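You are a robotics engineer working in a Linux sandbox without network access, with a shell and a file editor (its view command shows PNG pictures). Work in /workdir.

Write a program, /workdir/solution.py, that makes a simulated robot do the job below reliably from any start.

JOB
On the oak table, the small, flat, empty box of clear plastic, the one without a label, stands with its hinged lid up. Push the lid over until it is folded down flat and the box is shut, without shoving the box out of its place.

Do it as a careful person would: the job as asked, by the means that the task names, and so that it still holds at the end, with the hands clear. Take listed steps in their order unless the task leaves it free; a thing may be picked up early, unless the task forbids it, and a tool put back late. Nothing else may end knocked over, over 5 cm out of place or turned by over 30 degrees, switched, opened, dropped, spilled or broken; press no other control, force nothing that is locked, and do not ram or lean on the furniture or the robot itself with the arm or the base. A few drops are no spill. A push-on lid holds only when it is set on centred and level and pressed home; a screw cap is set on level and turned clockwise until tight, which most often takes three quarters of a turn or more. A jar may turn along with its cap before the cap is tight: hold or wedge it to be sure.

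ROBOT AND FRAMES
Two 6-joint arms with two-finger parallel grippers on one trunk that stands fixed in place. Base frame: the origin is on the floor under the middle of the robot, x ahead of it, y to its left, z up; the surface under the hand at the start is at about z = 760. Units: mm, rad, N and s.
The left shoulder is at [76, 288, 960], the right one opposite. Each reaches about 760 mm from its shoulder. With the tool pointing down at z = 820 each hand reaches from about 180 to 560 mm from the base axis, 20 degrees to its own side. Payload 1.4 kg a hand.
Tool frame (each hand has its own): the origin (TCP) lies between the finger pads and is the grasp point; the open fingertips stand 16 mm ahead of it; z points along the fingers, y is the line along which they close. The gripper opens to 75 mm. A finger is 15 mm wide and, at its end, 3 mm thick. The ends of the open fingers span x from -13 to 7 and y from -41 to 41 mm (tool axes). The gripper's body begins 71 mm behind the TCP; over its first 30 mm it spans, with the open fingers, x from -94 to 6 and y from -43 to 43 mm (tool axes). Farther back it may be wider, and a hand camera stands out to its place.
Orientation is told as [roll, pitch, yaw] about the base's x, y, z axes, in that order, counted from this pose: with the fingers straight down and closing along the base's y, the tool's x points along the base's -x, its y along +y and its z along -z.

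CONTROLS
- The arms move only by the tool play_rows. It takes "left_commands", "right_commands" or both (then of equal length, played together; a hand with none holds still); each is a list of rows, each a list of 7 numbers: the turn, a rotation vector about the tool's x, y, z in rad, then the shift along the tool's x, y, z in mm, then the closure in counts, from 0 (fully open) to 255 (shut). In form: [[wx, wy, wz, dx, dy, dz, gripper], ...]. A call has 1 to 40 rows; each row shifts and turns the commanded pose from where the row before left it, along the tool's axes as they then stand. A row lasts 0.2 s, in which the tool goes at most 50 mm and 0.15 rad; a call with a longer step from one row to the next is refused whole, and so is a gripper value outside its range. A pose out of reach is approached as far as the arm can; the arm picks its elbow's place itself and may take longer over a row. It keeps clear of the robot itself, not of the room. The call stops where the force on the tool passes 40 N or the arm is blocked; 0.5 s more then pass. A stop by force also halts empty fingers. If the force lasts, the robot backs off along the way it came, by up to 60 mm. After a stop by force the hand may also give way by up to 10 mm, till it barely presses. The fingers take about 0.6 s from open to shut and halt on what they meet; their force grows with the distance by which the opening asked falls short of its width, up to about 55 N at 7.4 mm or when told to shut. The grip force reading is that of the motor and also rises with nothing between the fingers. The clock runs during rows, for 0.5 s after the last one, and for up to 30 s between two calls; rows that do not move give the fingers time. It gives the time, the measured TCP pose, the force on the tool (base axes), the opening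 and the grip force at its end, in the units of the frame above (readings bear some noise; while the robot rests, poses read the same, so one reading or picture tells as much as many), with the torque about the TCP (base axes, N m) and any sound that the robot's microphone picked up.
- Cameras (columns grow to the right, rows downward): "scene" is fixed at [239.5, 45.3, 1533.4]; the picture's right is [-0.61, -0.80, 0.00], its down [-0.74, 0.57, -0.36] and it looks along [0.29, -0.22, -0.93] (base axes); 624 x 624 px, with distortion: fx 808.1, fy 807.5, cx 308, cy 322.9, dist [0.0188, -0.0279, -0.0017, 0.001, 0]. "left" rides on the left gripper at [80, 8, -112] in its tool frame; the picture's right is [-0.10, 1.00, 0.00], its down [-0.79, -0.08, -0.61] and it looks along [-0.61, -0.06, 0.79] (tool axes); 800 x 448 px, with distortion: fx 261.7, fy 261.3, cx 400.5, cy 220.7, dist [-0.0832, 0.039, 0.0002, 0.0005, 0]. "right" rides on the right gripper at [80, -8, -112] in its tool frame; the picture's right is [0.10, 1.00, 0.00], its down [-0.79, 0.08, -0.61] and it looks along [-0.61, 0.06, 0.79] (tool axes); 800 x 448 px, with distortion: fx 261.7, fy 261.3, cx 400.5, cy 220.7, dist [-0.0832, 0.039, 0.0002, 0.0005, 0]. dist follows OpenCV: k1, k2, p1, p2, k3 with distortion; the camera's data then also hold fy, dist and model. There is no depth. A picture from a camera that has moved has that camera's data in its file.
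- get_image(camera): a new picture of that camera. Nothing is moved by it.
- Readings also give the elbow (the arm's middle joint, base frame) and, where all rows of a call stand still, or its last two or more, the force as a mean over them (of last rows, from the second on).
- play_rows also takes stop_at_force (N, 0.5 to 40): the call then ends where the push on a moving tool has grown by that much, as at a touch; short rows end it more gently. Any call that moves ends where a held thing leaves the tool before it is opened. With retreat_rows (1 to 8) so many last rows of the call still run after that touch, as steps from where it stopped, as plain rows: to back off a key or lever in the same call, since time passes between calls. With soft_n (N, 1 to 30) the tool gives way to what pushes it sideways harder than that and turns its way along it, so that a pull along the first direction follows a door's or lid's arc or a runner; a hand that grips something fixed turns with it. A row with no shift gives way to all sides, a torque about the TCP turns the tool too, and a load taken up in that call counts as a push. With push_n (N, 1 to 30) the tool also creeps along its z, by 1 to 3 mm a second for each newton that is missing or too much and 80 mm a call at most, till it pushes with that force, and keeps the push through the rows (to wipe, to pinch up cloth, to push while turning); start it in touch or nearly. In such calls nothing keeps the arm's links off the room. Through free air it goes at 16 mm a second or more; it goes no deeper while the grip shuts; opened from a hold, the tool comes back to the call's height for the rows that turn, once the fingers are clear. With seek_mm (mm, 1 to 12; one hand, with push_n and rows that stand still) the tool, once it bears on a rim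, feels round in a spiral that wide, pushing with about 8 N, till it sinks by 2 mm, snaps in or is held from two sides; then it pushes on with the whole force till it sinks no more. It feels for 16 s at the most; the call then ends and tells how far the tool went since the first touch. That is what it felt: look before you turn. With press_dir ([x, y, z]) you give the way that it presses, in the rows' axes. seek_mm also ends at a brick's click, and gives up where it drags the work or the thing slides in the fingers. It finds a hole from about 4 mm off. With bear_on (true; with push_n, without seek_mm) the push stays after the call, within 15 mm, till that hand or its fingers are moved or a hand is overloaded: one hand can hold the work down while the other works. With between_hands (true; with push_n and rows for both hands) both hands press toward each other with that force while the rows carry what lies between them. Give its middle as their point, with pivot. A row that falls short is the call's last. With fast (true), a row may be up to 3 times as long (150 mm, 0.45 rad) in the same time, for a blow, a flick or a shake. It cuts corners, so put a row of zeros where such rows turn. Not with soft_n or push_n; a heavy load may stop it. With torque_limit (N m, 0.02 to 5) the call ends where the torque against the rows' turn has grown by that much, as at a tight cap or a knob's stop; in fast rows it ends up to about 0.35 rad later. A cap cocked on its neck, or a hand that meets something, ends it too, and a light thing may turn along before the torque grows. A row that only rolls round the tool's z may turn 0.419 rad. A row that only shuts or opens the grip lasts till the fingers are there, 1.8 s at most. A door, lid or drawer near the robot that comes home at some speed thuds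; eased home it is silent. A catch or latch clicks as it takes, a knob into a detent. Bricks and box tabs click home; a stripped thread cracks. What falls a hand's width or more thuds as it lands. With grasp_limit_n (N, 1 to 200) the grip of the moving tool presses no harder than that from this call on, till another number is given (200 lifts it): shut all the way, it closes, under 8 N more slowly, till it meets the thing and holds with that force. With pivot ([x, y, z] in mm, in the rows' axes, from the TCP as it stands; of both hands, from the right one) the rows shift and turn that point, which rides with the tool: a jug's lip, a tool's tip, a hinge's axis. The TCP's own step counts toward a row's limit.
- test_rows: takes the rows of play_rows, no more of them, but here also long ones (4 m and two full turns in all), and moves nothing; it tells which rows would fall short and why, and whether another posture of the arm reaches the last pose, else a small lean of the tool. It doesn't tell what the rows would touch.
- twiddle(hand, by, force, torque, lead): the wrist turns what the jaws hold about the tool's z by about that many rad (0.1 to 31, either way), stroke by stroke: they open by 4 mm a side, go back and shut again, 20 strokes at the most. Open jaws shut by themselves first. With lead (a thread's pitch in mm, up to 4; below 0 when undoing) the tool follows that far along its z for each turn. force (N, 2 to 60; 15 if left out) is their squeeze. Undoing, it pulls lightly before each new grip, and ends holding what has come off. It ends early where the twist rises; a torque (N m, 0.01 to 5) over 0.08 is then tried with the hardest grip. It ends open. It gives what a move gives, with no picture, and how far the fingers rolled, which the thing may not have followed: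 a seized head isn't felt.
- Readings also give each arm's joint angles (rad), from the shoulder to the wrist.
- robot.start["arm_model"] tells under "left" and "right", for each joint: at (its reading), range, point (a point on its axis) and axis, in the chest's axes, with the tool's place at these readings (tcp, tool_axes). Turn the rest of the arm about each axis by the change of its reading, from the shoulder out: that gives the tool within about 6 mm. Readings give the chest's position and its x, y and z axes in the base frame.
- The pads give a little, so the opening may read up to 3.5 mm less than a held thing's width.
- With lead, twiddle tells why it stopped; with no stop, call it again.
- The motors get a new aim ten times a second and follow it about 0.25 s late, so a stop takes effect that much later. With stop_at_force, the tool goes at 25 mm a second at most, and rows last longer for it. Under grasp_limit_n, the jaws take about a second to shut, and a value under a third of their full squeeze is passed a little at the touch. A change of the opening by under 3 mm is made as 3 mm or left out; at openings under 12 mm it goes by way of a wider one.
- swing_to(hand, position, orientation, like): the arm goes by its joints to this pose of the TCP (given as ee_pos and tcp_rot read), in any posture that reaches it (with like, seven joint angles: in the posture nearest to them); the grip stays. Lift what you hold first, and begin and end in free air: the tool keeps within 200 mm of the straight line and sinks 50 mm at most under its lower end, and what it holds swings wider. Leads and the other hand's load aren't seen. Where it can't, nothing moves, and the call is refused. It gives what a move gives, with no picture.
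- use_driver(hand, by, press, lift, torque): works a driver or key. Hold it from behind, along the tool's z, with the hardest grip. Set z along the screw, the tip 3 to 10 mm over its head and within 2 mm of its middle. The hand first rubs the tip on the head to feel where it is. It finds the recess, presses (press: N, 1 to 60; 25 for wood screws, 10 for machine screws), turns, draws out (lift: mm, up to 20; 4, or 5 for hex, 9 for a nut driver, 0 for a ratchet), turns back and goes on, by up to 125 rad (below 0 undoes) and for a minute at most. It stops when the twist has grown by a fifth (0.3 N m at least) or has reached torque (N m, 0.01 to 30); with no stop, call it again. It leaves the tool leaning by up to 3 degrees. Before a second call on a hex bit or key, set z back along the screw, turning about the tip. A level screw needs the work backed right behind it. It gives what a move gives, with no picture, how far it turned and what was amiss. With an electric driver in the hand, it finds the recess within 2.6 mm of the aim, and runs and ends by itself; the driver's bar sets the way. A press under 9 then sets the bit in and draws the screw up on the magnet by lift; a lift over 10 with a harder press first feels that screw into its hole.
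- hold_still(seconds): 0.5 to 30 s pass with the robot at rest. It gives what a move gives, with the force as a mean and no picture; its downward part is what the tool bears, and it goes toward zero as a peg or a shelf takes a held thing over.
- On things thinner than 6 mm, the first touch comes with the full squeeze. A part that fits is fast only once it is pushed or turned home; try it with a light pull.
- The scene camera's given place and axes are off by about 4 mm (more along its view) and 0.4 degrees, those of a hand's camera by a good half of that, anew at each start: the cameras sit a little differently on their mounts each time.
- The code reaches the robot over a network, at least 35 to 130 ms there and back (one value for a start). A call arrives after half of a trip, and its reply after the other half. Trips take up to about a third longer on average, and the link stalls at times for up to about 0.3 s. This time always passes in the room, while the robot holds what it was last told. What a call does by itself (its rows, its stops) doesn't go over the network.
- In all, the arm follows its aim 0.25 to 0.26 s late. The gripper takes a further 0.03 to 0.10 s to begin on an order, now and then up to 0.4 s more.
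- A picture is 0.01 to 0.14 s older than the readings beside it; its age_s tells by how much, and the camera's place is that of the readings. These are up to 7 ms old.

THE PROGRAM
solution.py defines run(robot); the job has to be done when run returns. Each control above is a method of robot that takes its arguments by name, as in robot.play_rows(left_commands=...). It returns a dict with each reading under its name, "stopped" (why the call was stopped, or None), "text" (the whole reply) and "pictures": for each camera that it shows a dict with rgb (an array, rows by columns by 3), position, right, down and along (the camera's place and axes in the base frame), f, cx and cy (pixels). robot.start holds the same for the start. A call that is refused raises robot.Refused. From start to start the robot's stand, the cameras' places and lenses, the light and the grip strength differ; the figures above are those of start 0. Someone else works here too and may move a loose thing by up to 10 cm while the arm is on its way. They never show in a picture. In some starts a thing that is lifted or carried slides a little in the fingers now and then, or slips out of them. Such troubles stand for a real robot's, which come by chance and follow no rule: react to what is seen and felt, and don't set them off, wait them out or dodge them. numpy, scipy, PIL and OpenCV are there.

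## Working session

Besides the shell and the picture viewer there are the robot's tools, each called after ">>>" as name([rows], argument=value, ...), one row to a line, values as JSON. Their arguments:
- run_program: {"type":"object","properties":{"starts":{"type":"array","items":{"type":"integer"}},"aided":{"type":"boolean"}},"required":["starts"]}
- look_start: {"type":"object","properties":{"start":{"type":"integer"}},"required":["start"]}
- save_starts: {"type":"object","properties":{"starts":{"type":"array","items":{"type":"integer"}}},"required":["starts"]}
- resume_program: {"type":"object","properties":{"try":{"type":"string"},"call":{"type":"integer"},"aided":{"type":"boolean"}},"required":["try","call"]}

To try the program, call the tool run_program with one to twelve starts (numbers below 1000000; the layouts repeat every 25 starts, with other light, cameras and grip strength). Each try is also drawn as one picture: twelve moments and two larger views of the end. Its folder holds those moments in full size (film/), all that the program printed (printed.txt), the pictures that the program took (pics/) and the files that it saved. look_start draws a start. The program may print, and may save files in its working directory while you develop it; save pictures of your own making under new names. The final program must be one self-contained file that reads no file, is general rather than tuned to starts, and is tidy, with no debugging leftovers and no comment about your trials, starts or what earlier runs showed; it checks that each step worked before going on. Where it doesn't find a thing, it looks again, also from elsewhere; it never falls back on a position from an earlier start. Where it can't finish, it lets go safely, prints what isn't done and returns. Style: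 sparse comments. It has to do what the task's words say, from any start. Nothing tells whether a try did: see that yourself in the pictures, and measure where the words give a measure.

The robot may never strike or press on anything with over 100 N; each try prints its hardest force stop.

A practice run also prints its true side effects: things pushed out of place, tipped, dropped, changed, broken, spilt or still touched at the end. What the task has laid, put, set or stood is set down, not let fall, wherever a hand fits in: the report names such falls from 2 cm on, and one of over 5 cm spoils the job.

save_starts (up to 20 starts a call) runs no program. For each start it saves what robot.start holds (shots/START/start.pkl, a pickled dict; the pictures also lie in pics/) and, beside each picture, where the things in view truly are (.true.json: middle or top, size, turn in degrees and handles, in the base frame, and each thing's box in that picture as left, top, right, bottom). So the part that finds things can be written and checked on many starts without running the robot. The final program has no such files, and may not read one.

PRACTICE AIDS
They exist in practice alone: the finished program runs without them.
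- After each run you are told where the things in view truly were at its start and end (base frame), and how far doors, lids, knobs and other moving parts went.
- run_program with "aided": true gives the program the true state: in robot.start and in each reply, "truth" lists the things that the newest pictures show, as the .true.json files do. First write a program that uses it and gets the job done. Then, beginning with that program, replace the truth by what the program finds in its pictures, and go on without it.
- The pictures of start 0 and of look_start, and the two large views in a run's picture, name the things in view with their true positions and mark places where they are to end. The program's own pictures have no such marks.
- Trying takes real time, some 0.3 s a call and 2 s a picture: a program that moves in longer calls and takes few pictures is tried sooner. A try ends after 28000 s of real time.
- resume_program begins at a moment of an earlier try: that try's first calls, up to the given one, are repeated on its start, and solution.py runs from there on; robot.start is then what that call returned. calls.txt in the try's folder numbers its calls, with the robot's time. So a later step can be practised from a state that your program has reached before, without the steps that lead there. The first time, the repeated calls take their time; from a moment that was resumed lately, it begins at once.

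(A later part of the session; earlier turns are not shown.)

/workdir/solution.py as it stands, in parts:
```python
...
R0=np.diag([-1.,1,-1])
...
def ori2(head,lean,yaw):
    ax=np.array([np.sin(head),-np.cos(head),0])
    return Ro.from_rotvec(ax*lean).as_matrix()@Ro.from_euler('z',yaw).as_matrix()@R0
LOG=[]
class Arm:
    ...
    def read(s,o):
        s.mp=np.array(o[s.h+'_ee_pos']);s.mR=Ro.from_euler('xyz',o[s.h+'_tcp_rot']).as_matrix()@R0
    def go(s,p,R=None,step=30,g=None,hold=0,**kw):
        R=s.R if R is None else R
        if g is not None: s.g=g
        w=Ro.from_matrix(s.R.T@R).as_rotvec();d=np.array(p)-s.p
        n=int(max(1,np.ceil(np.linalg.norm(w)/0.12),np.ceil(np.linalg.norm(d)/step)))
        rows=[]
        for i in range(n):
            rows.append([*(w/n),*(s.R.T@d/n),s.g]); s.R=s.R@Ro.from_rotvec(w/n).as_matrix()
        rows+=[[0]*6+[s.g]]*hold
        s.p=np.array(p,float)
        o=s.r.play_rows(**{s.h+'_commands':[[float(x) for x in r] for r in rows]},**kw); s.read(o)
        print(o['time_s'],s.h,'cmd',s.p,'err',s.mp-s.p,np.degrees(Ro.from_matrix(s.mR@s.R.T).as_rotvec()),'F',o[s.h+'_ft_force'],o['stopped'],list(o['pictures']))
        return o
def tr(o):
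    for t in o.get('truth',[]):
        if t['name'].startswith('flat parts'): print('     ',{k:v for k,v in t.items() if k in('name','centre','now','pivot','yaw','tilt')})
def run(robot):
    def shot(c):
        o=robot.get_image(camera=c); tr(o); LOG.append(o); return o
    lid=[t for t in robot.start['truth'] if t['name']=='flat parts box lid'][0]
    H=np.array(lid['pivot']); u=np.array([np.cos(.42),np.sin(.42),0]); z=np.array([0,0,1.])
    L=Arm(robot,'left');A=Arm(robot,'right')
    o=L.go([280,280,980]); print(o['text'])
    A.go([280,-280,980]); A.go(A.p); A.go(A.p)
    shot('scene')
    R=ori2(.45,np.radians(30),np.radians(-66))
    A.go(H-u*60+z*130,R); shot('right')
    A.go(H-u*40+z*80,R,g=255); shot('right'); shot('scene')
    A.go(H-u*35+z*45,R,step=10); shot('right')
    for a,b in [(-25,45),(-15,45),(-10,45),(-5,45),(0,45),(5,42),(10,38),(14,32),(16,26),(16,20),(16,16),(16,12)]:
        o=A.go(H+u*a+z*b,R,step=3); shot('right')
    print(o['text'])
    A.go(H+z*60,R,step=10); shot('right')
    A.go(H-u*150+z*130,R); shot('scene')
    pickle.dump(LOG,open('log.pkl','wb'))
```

```bash
cd /workdir; ls runs/003_start0 runs/003_start0/pics; head -c 7000 runs/003_start0/printed.txt
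```

```text
runs/003_start0:
calls.txt
film
film.png
log.pkl
pics
printed.txt
solution.py

runs/003_start0/pics:
000_left.json
000_left.png
000_right.json
000_right.png
000_scene.json
000_scene.png
005_scene.json
005_scene.png
007_right.json
007_right.png
009_right.json
009_right.png
010_scene.json
010_scene.png
012_right.json
012_right.png
014_right.json
014_right.png
016_right.json
016_right.png
019_right.json
019_right.png
021_right.json
021_right.png
023_right.json
023_right.png
025_right.json
025_right.png
027_right.json
027_right.png
030_right.json
030_right.png
032_right.json
032_right.png
034_right.json
034_right.png
036_right.json
036_right.png
038_right.json
038_right.png
041_right.json
041_right.png
043_scene.json
043_scene.png
2.0 left cmd [280. 280. 980.] err [ 1.3 -2.8  0.3] [ 0.52 -0.17  0.06] F [4.4, -1.1, 2.4] None []
time_s: 2.0
left_ee_pos: [281.3, 277.2, 980.3]
left_tcp_rot: [0.0, -0.005, -0.002]
left_ft_force: [4.4, -1.1, 2.4]
left_torque: [0.05, -0.06, 0.06]
left_width: 74.9
left_grasp_force: 0.1
left_joint angles: [0.086, -0.028, 0.0, 1.852, 1.312, 1.571, 0.084]
left_elbow: [73.1, 299.2, 1224.0]
right_ee_pos: [329.7, -216.8, 926.5]
right_tcp_rot: [0.009, -0.004, 0.0]
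right_ft_force: [-0.3, 0.1, 0.5]
right_torque: [-0.02, 0.03, -0.03]
right_width: 74.9
right_grasp_force: 0.1
right_joint angles: [0.255, 0.215, 0.0, 1.799, 1.121, 1.564, 0.255]
right_elbow: [133.9, -281.0, 1218.0]
left joints allow a turn about the tool's z of: [2.269, -2.094]
chest position: [0.0, 0.1, 959.9]
chest axes: [[1.0, 0.0, 0.0], [0.0, 1.0, 0.0], [0.0, 0.0, 1.0]]
3.4 right cmd [ 280. -280.  980.] err [2.  1.4 0.7] [-0.23 -0.06 -0.12] F [3.0, 1.0, 2.0] None []
4.2 right cmd [ 280. -280.  980.] err [1.9 1.4 0.7] [-0.23 -0.06 -0.12] F [3.4, 0.7, 1.6] None []
5.0 right cmd [ 280. -280.  980.] err [1.9 1.4 0.6] [-0.23 -0.06 -0.12] F [3.0, 0.1, 1.8] None []
      {'name': 'flat parts box lid', 'centre': [575.0, -75.0, 789.0], 'pivot': [576.0, -74.0, 771.0], 'now': 90.0}
7.8 right cmd [521.21 -98.47 901.  ] err [-2.31 -0.83  2.6 ] [-0.08  0.24  0.39] F [-7.3, -2.2, -0.8] None []
      {'name': 'flat parts box lid', 'centre': [575.0, -75.0, 789.0], 'pivot': [576.0, -74.0, 771.0], 'now': 90.0}
      {'name': 'flat parts box', 'centre': [593.0, -66.0, 765.0], 'yaw': 114.0, 'tilt': 0}
8.9 right cmd [539.48 -90.31 851.  ] err [-0.28 -1.09  5.2 ] [-0.01  0.08  0.16] F [-8.4, -3.0, 1.3] None []
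      {'name': 'flat parts box lid', 'centre': [575.0, -75.0, 789.0], 'pivot': [576.0, -74.0, 771.0], 'now': 90.0}
      {'name': 'flat parts box', 'centre': [593.0, -66.0, 765.0], 'yaw': 114.0, 'tilt': 0}
      {'name': 'flat parts box lid', 'centre': [575.0, -75.0, 789.0], 'pivot': [576.0, -74.0, 771.0], 'now': 90.0}
      {'name': 'flat parts box', 'centre': [593.0, -66.0, 765.0], 'yaw': 114.0, 'tilt': 0}
10.4 right cmd [544.04 -88.27 816.  ] err [3.26 0.17 8.2 ] [ 0.22 -0.69  0.26] F [1.5, -0.3, 2.1] None []
      {'name': 'flat parts box lid', 'centre': [575.0, -75.0, 789.0], 'pivot': [576.0, -74.0, 771.0], 'now': 90.0}
      {'name': 'flat parts box', 'centre': [593.0, -66.0, 765.0], 'yaw': 114.0, 'tilt': 0}
11.9 right cmd [553.17 -84.19 816.  ] err [ 0.93 -0.61  3.8 ] [ 0.12 -0.49  0.38] F [-4.7, -2.1, 1.1] None []
      {'name': 'flat parts box lid', 'centre': [575.0, -75.0, 789.0], 'pivot': [576.0, -74.0, 771.0], 'now': 90.0}
      {'name': 'flat parts box', 'centre': [593.0, -66.0, 765.0], 'yaw': 114.0, 'tilt': 0}
13.4 right cmd [562.3  -80.12 816.  ] err [ 0.2  -0.28  5.6 ] [ 0.12 -0.49  0.38] F [-8.4, -4.0, 0.8] None []
      {'name': 'flat parts box lid', 'centre': [575.0, -75.0, 789.0], 'pivot': [576.0, -74.0, 771.0], 'now': 90.0}
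      {'name': 'flat parts box', 'centre': [593.0, -66.0, 765.0], 'yaw': 114.0, 'tilt': 0}
14.5 right cmd [566.87 -78.08 816.  ] err [ 0.33 -0.52  5.  ] [ 0.17 -0.59  0.32] F [-4.6, -2.3, 0.5] None []
      {'name': 'flat parts box lid', 'centre': [575.0, -74.0, 789.0], 'pivot': [576.0, -74.0, 771.0], 'now': 87.4}
      {'name': 'flat parts box', 'centre': [593.0, -66.0, 765.0], 'yaw': 114.0, 'tilt': 0}
15.5 right cmd [571.43 -76.04 816.  ] err [ 0.37 -0.36  5.5 ] [ 0.23 -0.44  0.44] F [-6.6, -2.0, 0.6] None []
      {'name': 'flat parts box lid', 'centre': [578.0, -73.0, 789.0], 'pivot': [576.0, -74.0, 771.0], 'now': 78.1}
      {'name': 'flat parts box', 'centre': [593.0, -66.0, 765.0], 'yaw': 114.0, 'tilt': 0}
16.6 right cmd [576. -74. 816.] err [-0.9 -1.2  5. ] [ 0.23 -0.44  0.44] F [-1.2, -1.4, -1.2] None []
      {'name': 'flat parts box lid', 'centre': [580.0, -72.0, 789.0], 'pivot': [577.0, -74.0, 771.0], 'now': 71.5}
      {'name': 'flat parts box', 'centre': [593.0, -66.0, 765.0], 'yaw': 114.0, 'tilt': 0}
17.7 right cmd [580.57 -71.96 813.  ] err [-0.37 -0.54  6.4 ] [ 0.27 -0.54  0.49] F [-6.9, -2.2, -0.1] None []
      {'name': 'flat parts box lid', 'centre': [583.0, -71.0, 788.0], 'pivot': [577.0, -74.0, 771.0], 'now': 61.3}
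      {'name': 'flat parts box', 'centre': [593.0, -66.0, 765.0], 'yaw': 115.0, 'tilt': 0}
18.9 right cmd [585.13 -69.92 809.  ] err [0.47 0.12 5.6 ] [ 0.27 -0.54  0.49] F [-8.3, -2.3, 1.1] None []
      {'name': 'flat parts box lid', 'centre': [587.0, -69.0, 785.0], 'pivot': [577.0, -74.0, 771.0], 'now': 46.9}
      {'name': 'flat parts box', 'centre': [593.0, -66.0, 765.0], 'yaw': 115.0, 'tilt': 0}
20.2 right cmd [588.78 -68.29 803.  ] err [-0.48 -0.51  5.4 ] [ 0.2  -0.39  0.49] F [-10.6, -2.8, 1.8] None []
      {'name': 'flat parts box lid', 'centre': [590.0, -68.0, 783.0], 'pivot': [577.0, -74.0, 771.0], 'now': 33.4}
      {'name': 'flat parts box', 'centre': [593.0, -66.0, 765.0], 'yaw': 115.0, 'tilt': 0}
21.5 right cmd [590.61 -67.48 797.  ] err [-1.51 -0.52  3.5 ] [0.07 0.05 0.44] F [-5.4, -2.8, 1.0] None []
      {'name': 'flat parts box lid', 'centre': [592.0, -67.0, 777.0], 'pivot': [577.0, -74.0, 771.0], 'now': 12.4}
      {'name': 'flat parts box', 'centre': [593.0, -67.0, 765.0], 'yaw': 115.0, 'tilt': 0}
22.6 right cmd [590.61 -67.48 791.  ] err [-0.41  0.18  5.4 ] [ 0.17 -0.03  0.44] F [-5.8, -2.3, 2.0] None []
      {'name': 'flat parts box lid', 'centre': [593.0, -67.0, 773.0], 'pivot': [577.0, -74.0, 771.0], 'now': -0.0}
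      {'name': 'flat parts box', 'centre': [593.0, -66.0, 765.0], 'yaw': 114.0, 'tilt': 0}
23.6 right cmd [590.61 -67.48 787.  ] err [1.59 0.28 8.9 ] [ 0.27 -0.54  0.43] F [-6.9, -2.7, 2.9] None []
      {'name': 'flat parts box lid', 'centre': [595.0, -66.0, 773.0], 'pivot': [579.0, -73.0, 771.0], 'now': -0.0}
      {'name': 'flat parts box', 'centre': [595.0, -66.0, 765.0], 'yaw': 114.0, 'tilt': 0}
24.7 right cmd [590.61 -67.48 783.  ] err [ 3.59  1.38 13.1 ] [ 0.49 -1.01  0.43] F [-2.3, -0.6, 2.6] None []
      {'name': 'flat parts box lid', 'centre': [597.0, -65.0, 773.0], 'pivot': [581.0, -73.0, 771.0], 'now': -0.0}
      {'name': 'flat parts box', 'centre': [597.0, -65.0, 765.0], 'yaw': 115.0, 'tilt': 0}
time_s: 24.7
left_ee_pos: [280.5, 277.6, 979.9]
left_tcp_rot: [0.0, -0.003, -0.002]
left_ft_force: [2.1, -1.0, 0.4]
left_torque: [0.05, -0.06, 0.06]
left_width: 74.9
left_grasp_force: 0.0
left_joint angles: [0.086, -0.03, 0.0, 1.854, 1.312, 1.571, 0.084]
left_elbow: [72.0, 299.1, 1224.1]
right_ee_pos: [594.2, -66.1, 796.1]
right_tcp_rot: [0.543, 0.016, -1.14]
right_ft_force: [-2.3, -0.6, 2.6]
right_torque: [0.01, 0.06, 0.06]
right_width: 0.0
right_grasp_force: 37.3
right_joint angles: [0.318, 0.956, 0.0, 1.311, 0.337, 1.499, 1.482]
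right_elbow: [284.1, -226.0, 1111.9]
right joints allow a turn about the tool's z of: [0.524, -3.665]
chest position: [0.0, 0.1, 959.9]
chest axes: [[1.0, 0.0, 0.0], [0.0, 1.0, 0.0], [0.0, 0.0, 1.0]]
26.6 right cmd [576. -74. 831.] err [ 0.5  1.2 -5.5] [-0.05  0.32  0.28] F [5.0, 1.3, -1.3]
```

View /workdir/runs/003_start0/film.png

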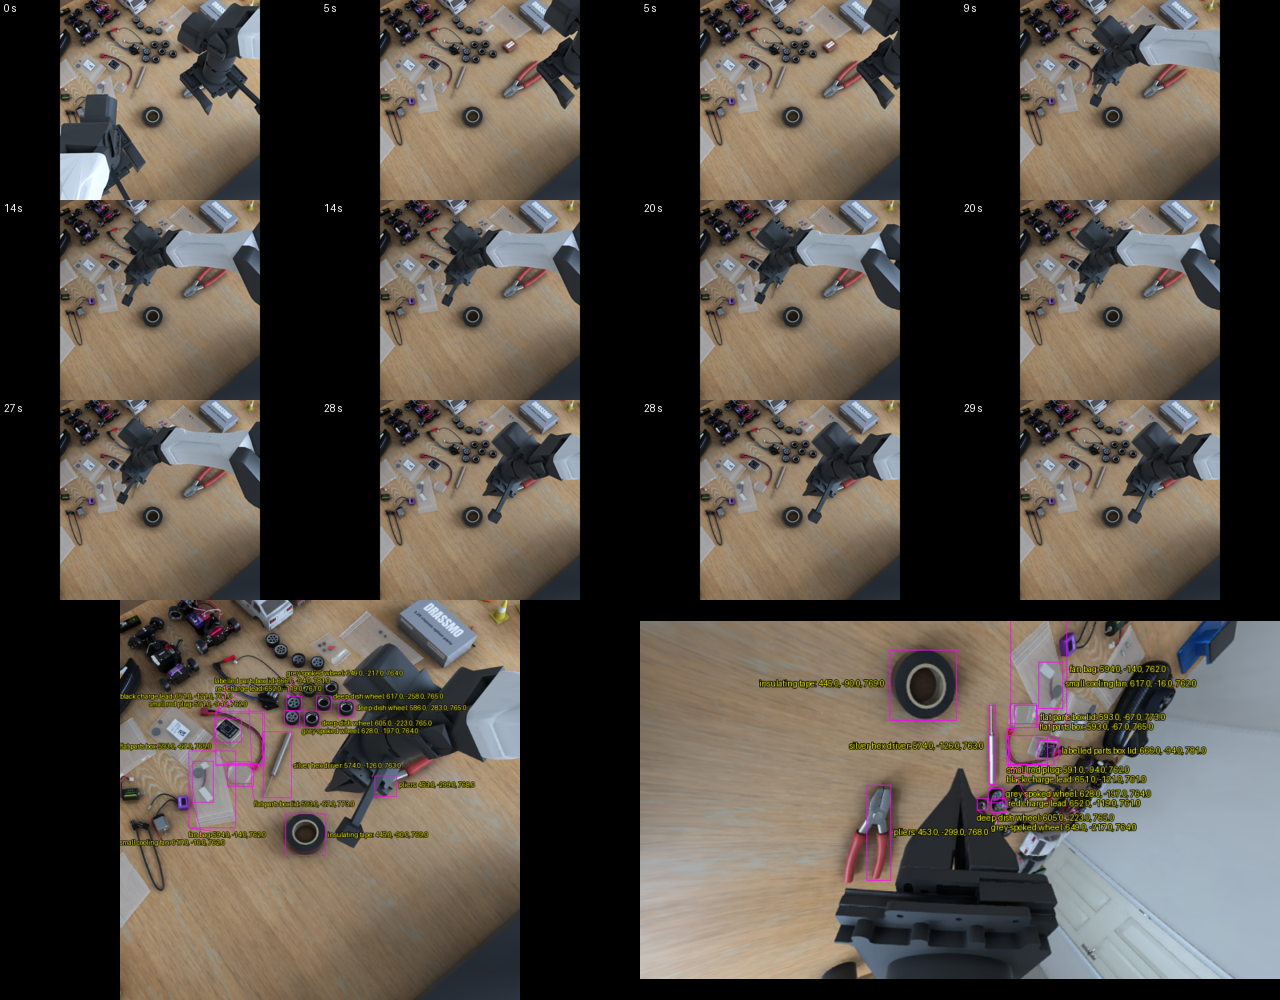

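```bash
cd /workdir; cat > mont.py <<'E'
import sys,glob,cv2,numpy as np
fs=sorted(glob.glob(sys.argv[1]+'/pics/*_'+(sys.argv[2] if len(sys.argv)>2 else 'right')+'.png'))[1:]
out=[]
for f in fs:
    c=cv2.resize(cv2.imread(f)[90:250,330:520],None,fx=2.5,fy=2.5,interpolation=cv2.INTER_CUBIC)[::-1,::-1].copy()
    cv2.putText(c,f.split('/')[-1],(5,20),0,0.7,(0,255,0),2); out.append(c)
while len(out)%4: out.append(out[0]*0)
cv2.imwrite('m1.png',np.vstack([np.hstack(out[k:k+4]) for k in range(0,len(out),4)]))
E
python3 mont.py runs/003_start0; python3 -c "
import cv2,numpy as np
a=[cv2.resize(cv2.imread('runs/003_start0/pics/%s_scene.png'%n)[170:320,120:270],None,fx=5,fy=5,interpolation=cv2.INTER_CUBIC) for n in ('005','043')]
cv2.imwrite('m2.png',np.hstack(a))"
```

```text
(no output)
```

View /workdir/m1.png

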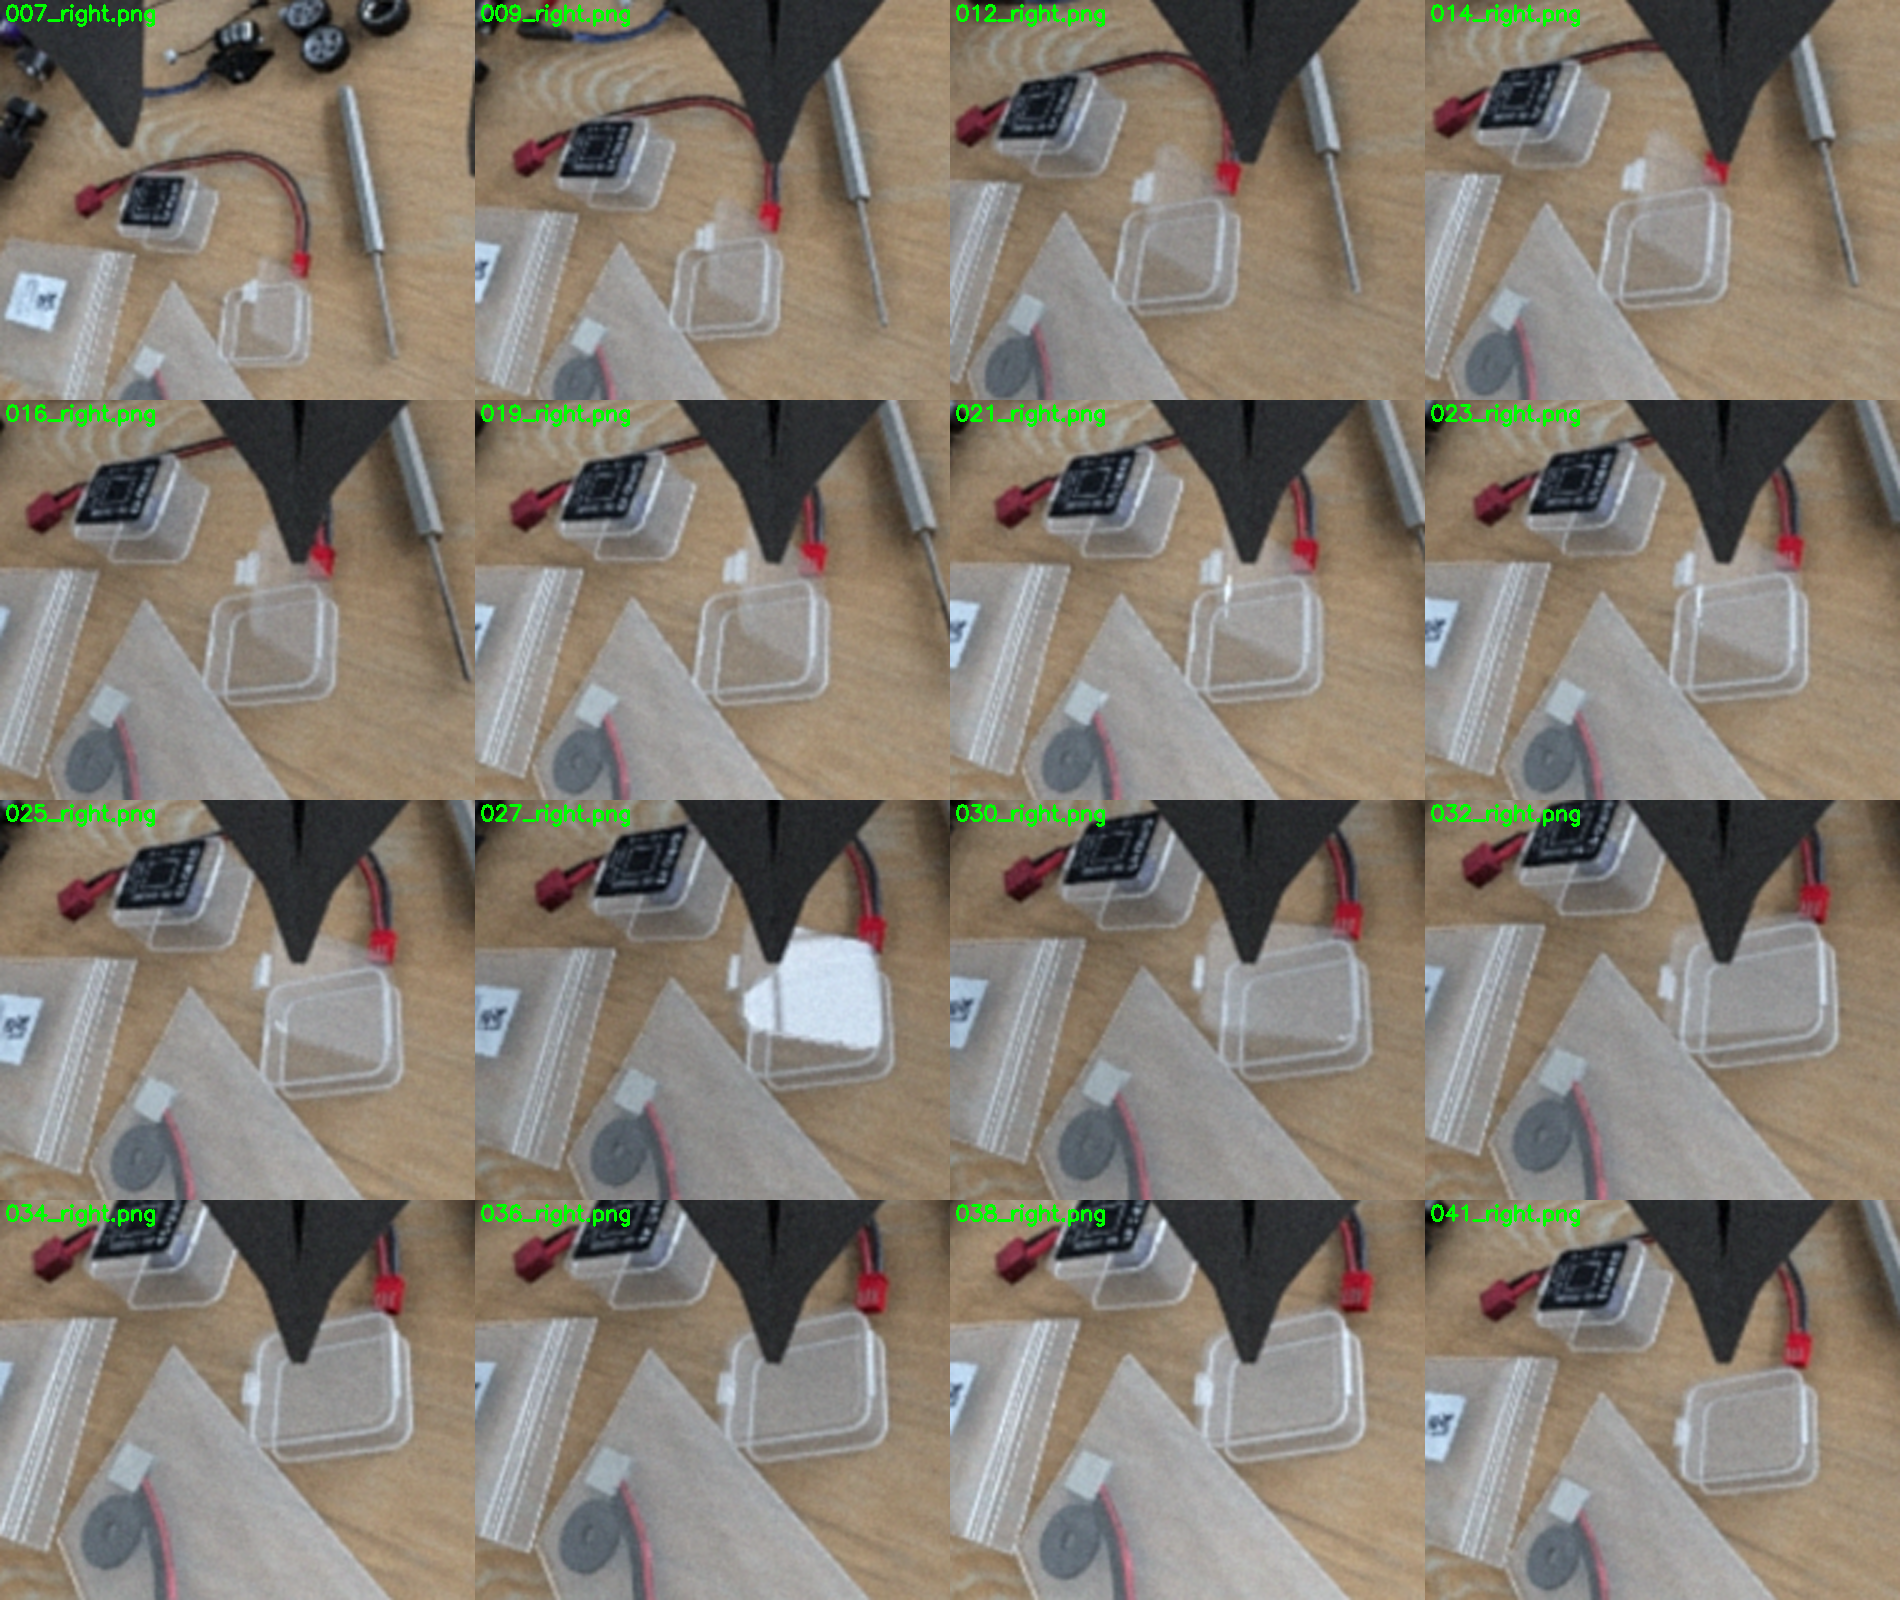

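View /workdir/m2.png

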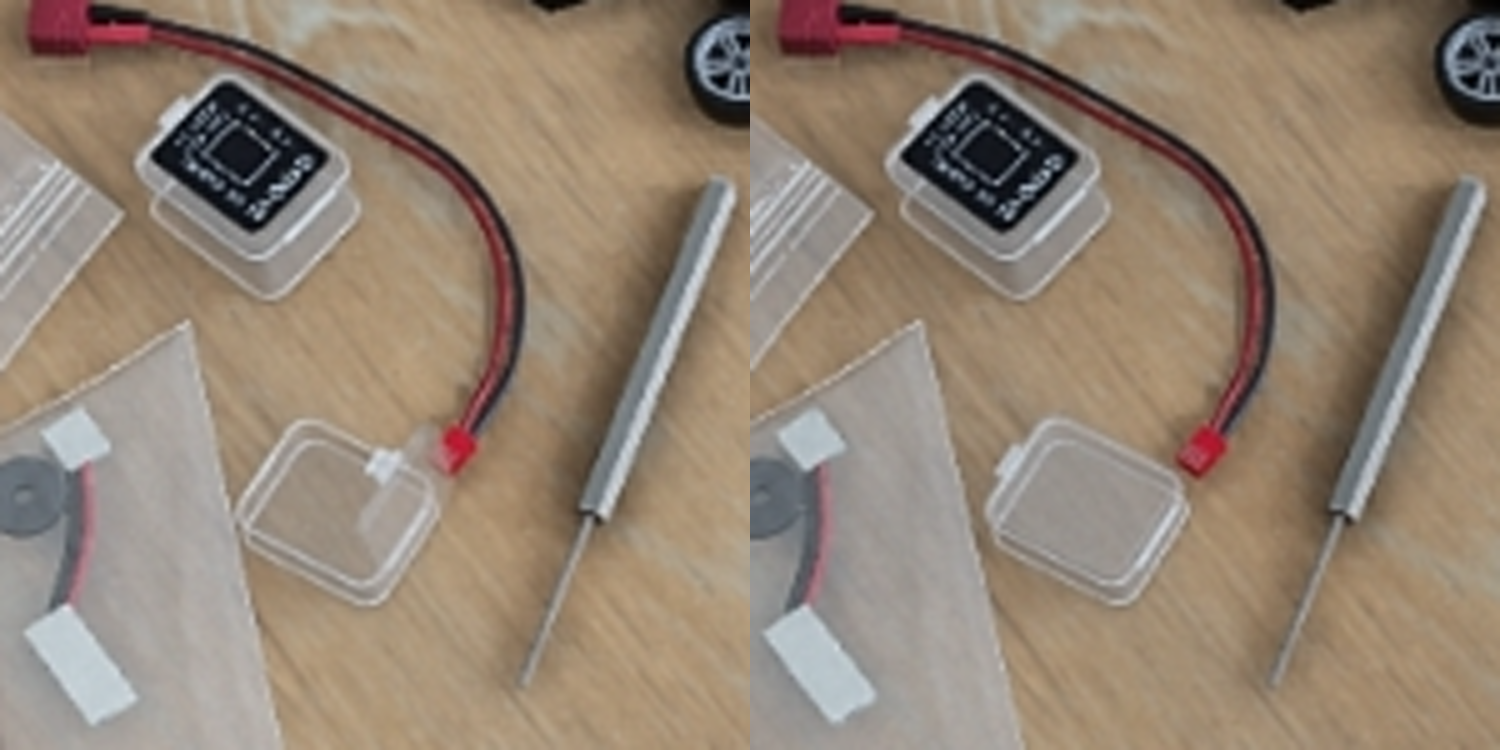

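```bash
cd /workdir; python3 - <<'E'
s=open('solution.py').read()
s=s[:s.index('def run(robot)')]+'''def run(robot):
    st={}
    def upd(o):
        for t in o['truth']:
            if t['name']=='flat parts box lid':
                st['H']=np.array(t['pivot']); a=t['axis']; st['u']=np.array([-a[1],a[0],0])
    def shot(c):
        o=robot.get_image(camera=c); LOG.append(o); upd(o); return o
    upd(robot.start); z=np.array([0,0,1.])
    L=Arm(robot,'left');A=Arm(robot,'right')
    L.go([280,280,980]); A.go([280,-280,980],g=255)
    shot('scene')
    H=st['H']
    R=ori2(np.arctan2(H[1]+300,H[0]-60),np.radians(35),np.radians(-66))
    for a,b in [(-40,110),(-30,70),(-30,42)]:
        A.go(st['H']+st['u']*a+z*b,R,hold=2); tr(shot('right'))
    H,u=st['H'],st['u']
    for a,b in [(-10,42),(5,38),(14,28),(14,23),(14,18),(14,14),(0,60)]:
        o=A.go(H+u*a+z*b,R,step=3,hold=1); tr(shot('right'))
    A.go(H-u*100+z*150,R); A.go([280,-280,980],R0); shot('scene')
    pickle.dump(LOG,open('log.pkl','wb'))
'''
s=s.replace("        print(o['time_s']","        if 0: print(o['time_s']").replace("if t['name'].startswith('flat parts'): print('     ',{k:v for k,v in t.items() if k in('name','centre','now','pivot','yaw','tilt')})","if t['name']=='flat parts box lid': print(t['pivot'],t['now'],end='; ')")
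open('solution.py','w').write(s)
E
```

```text
(no output)
```

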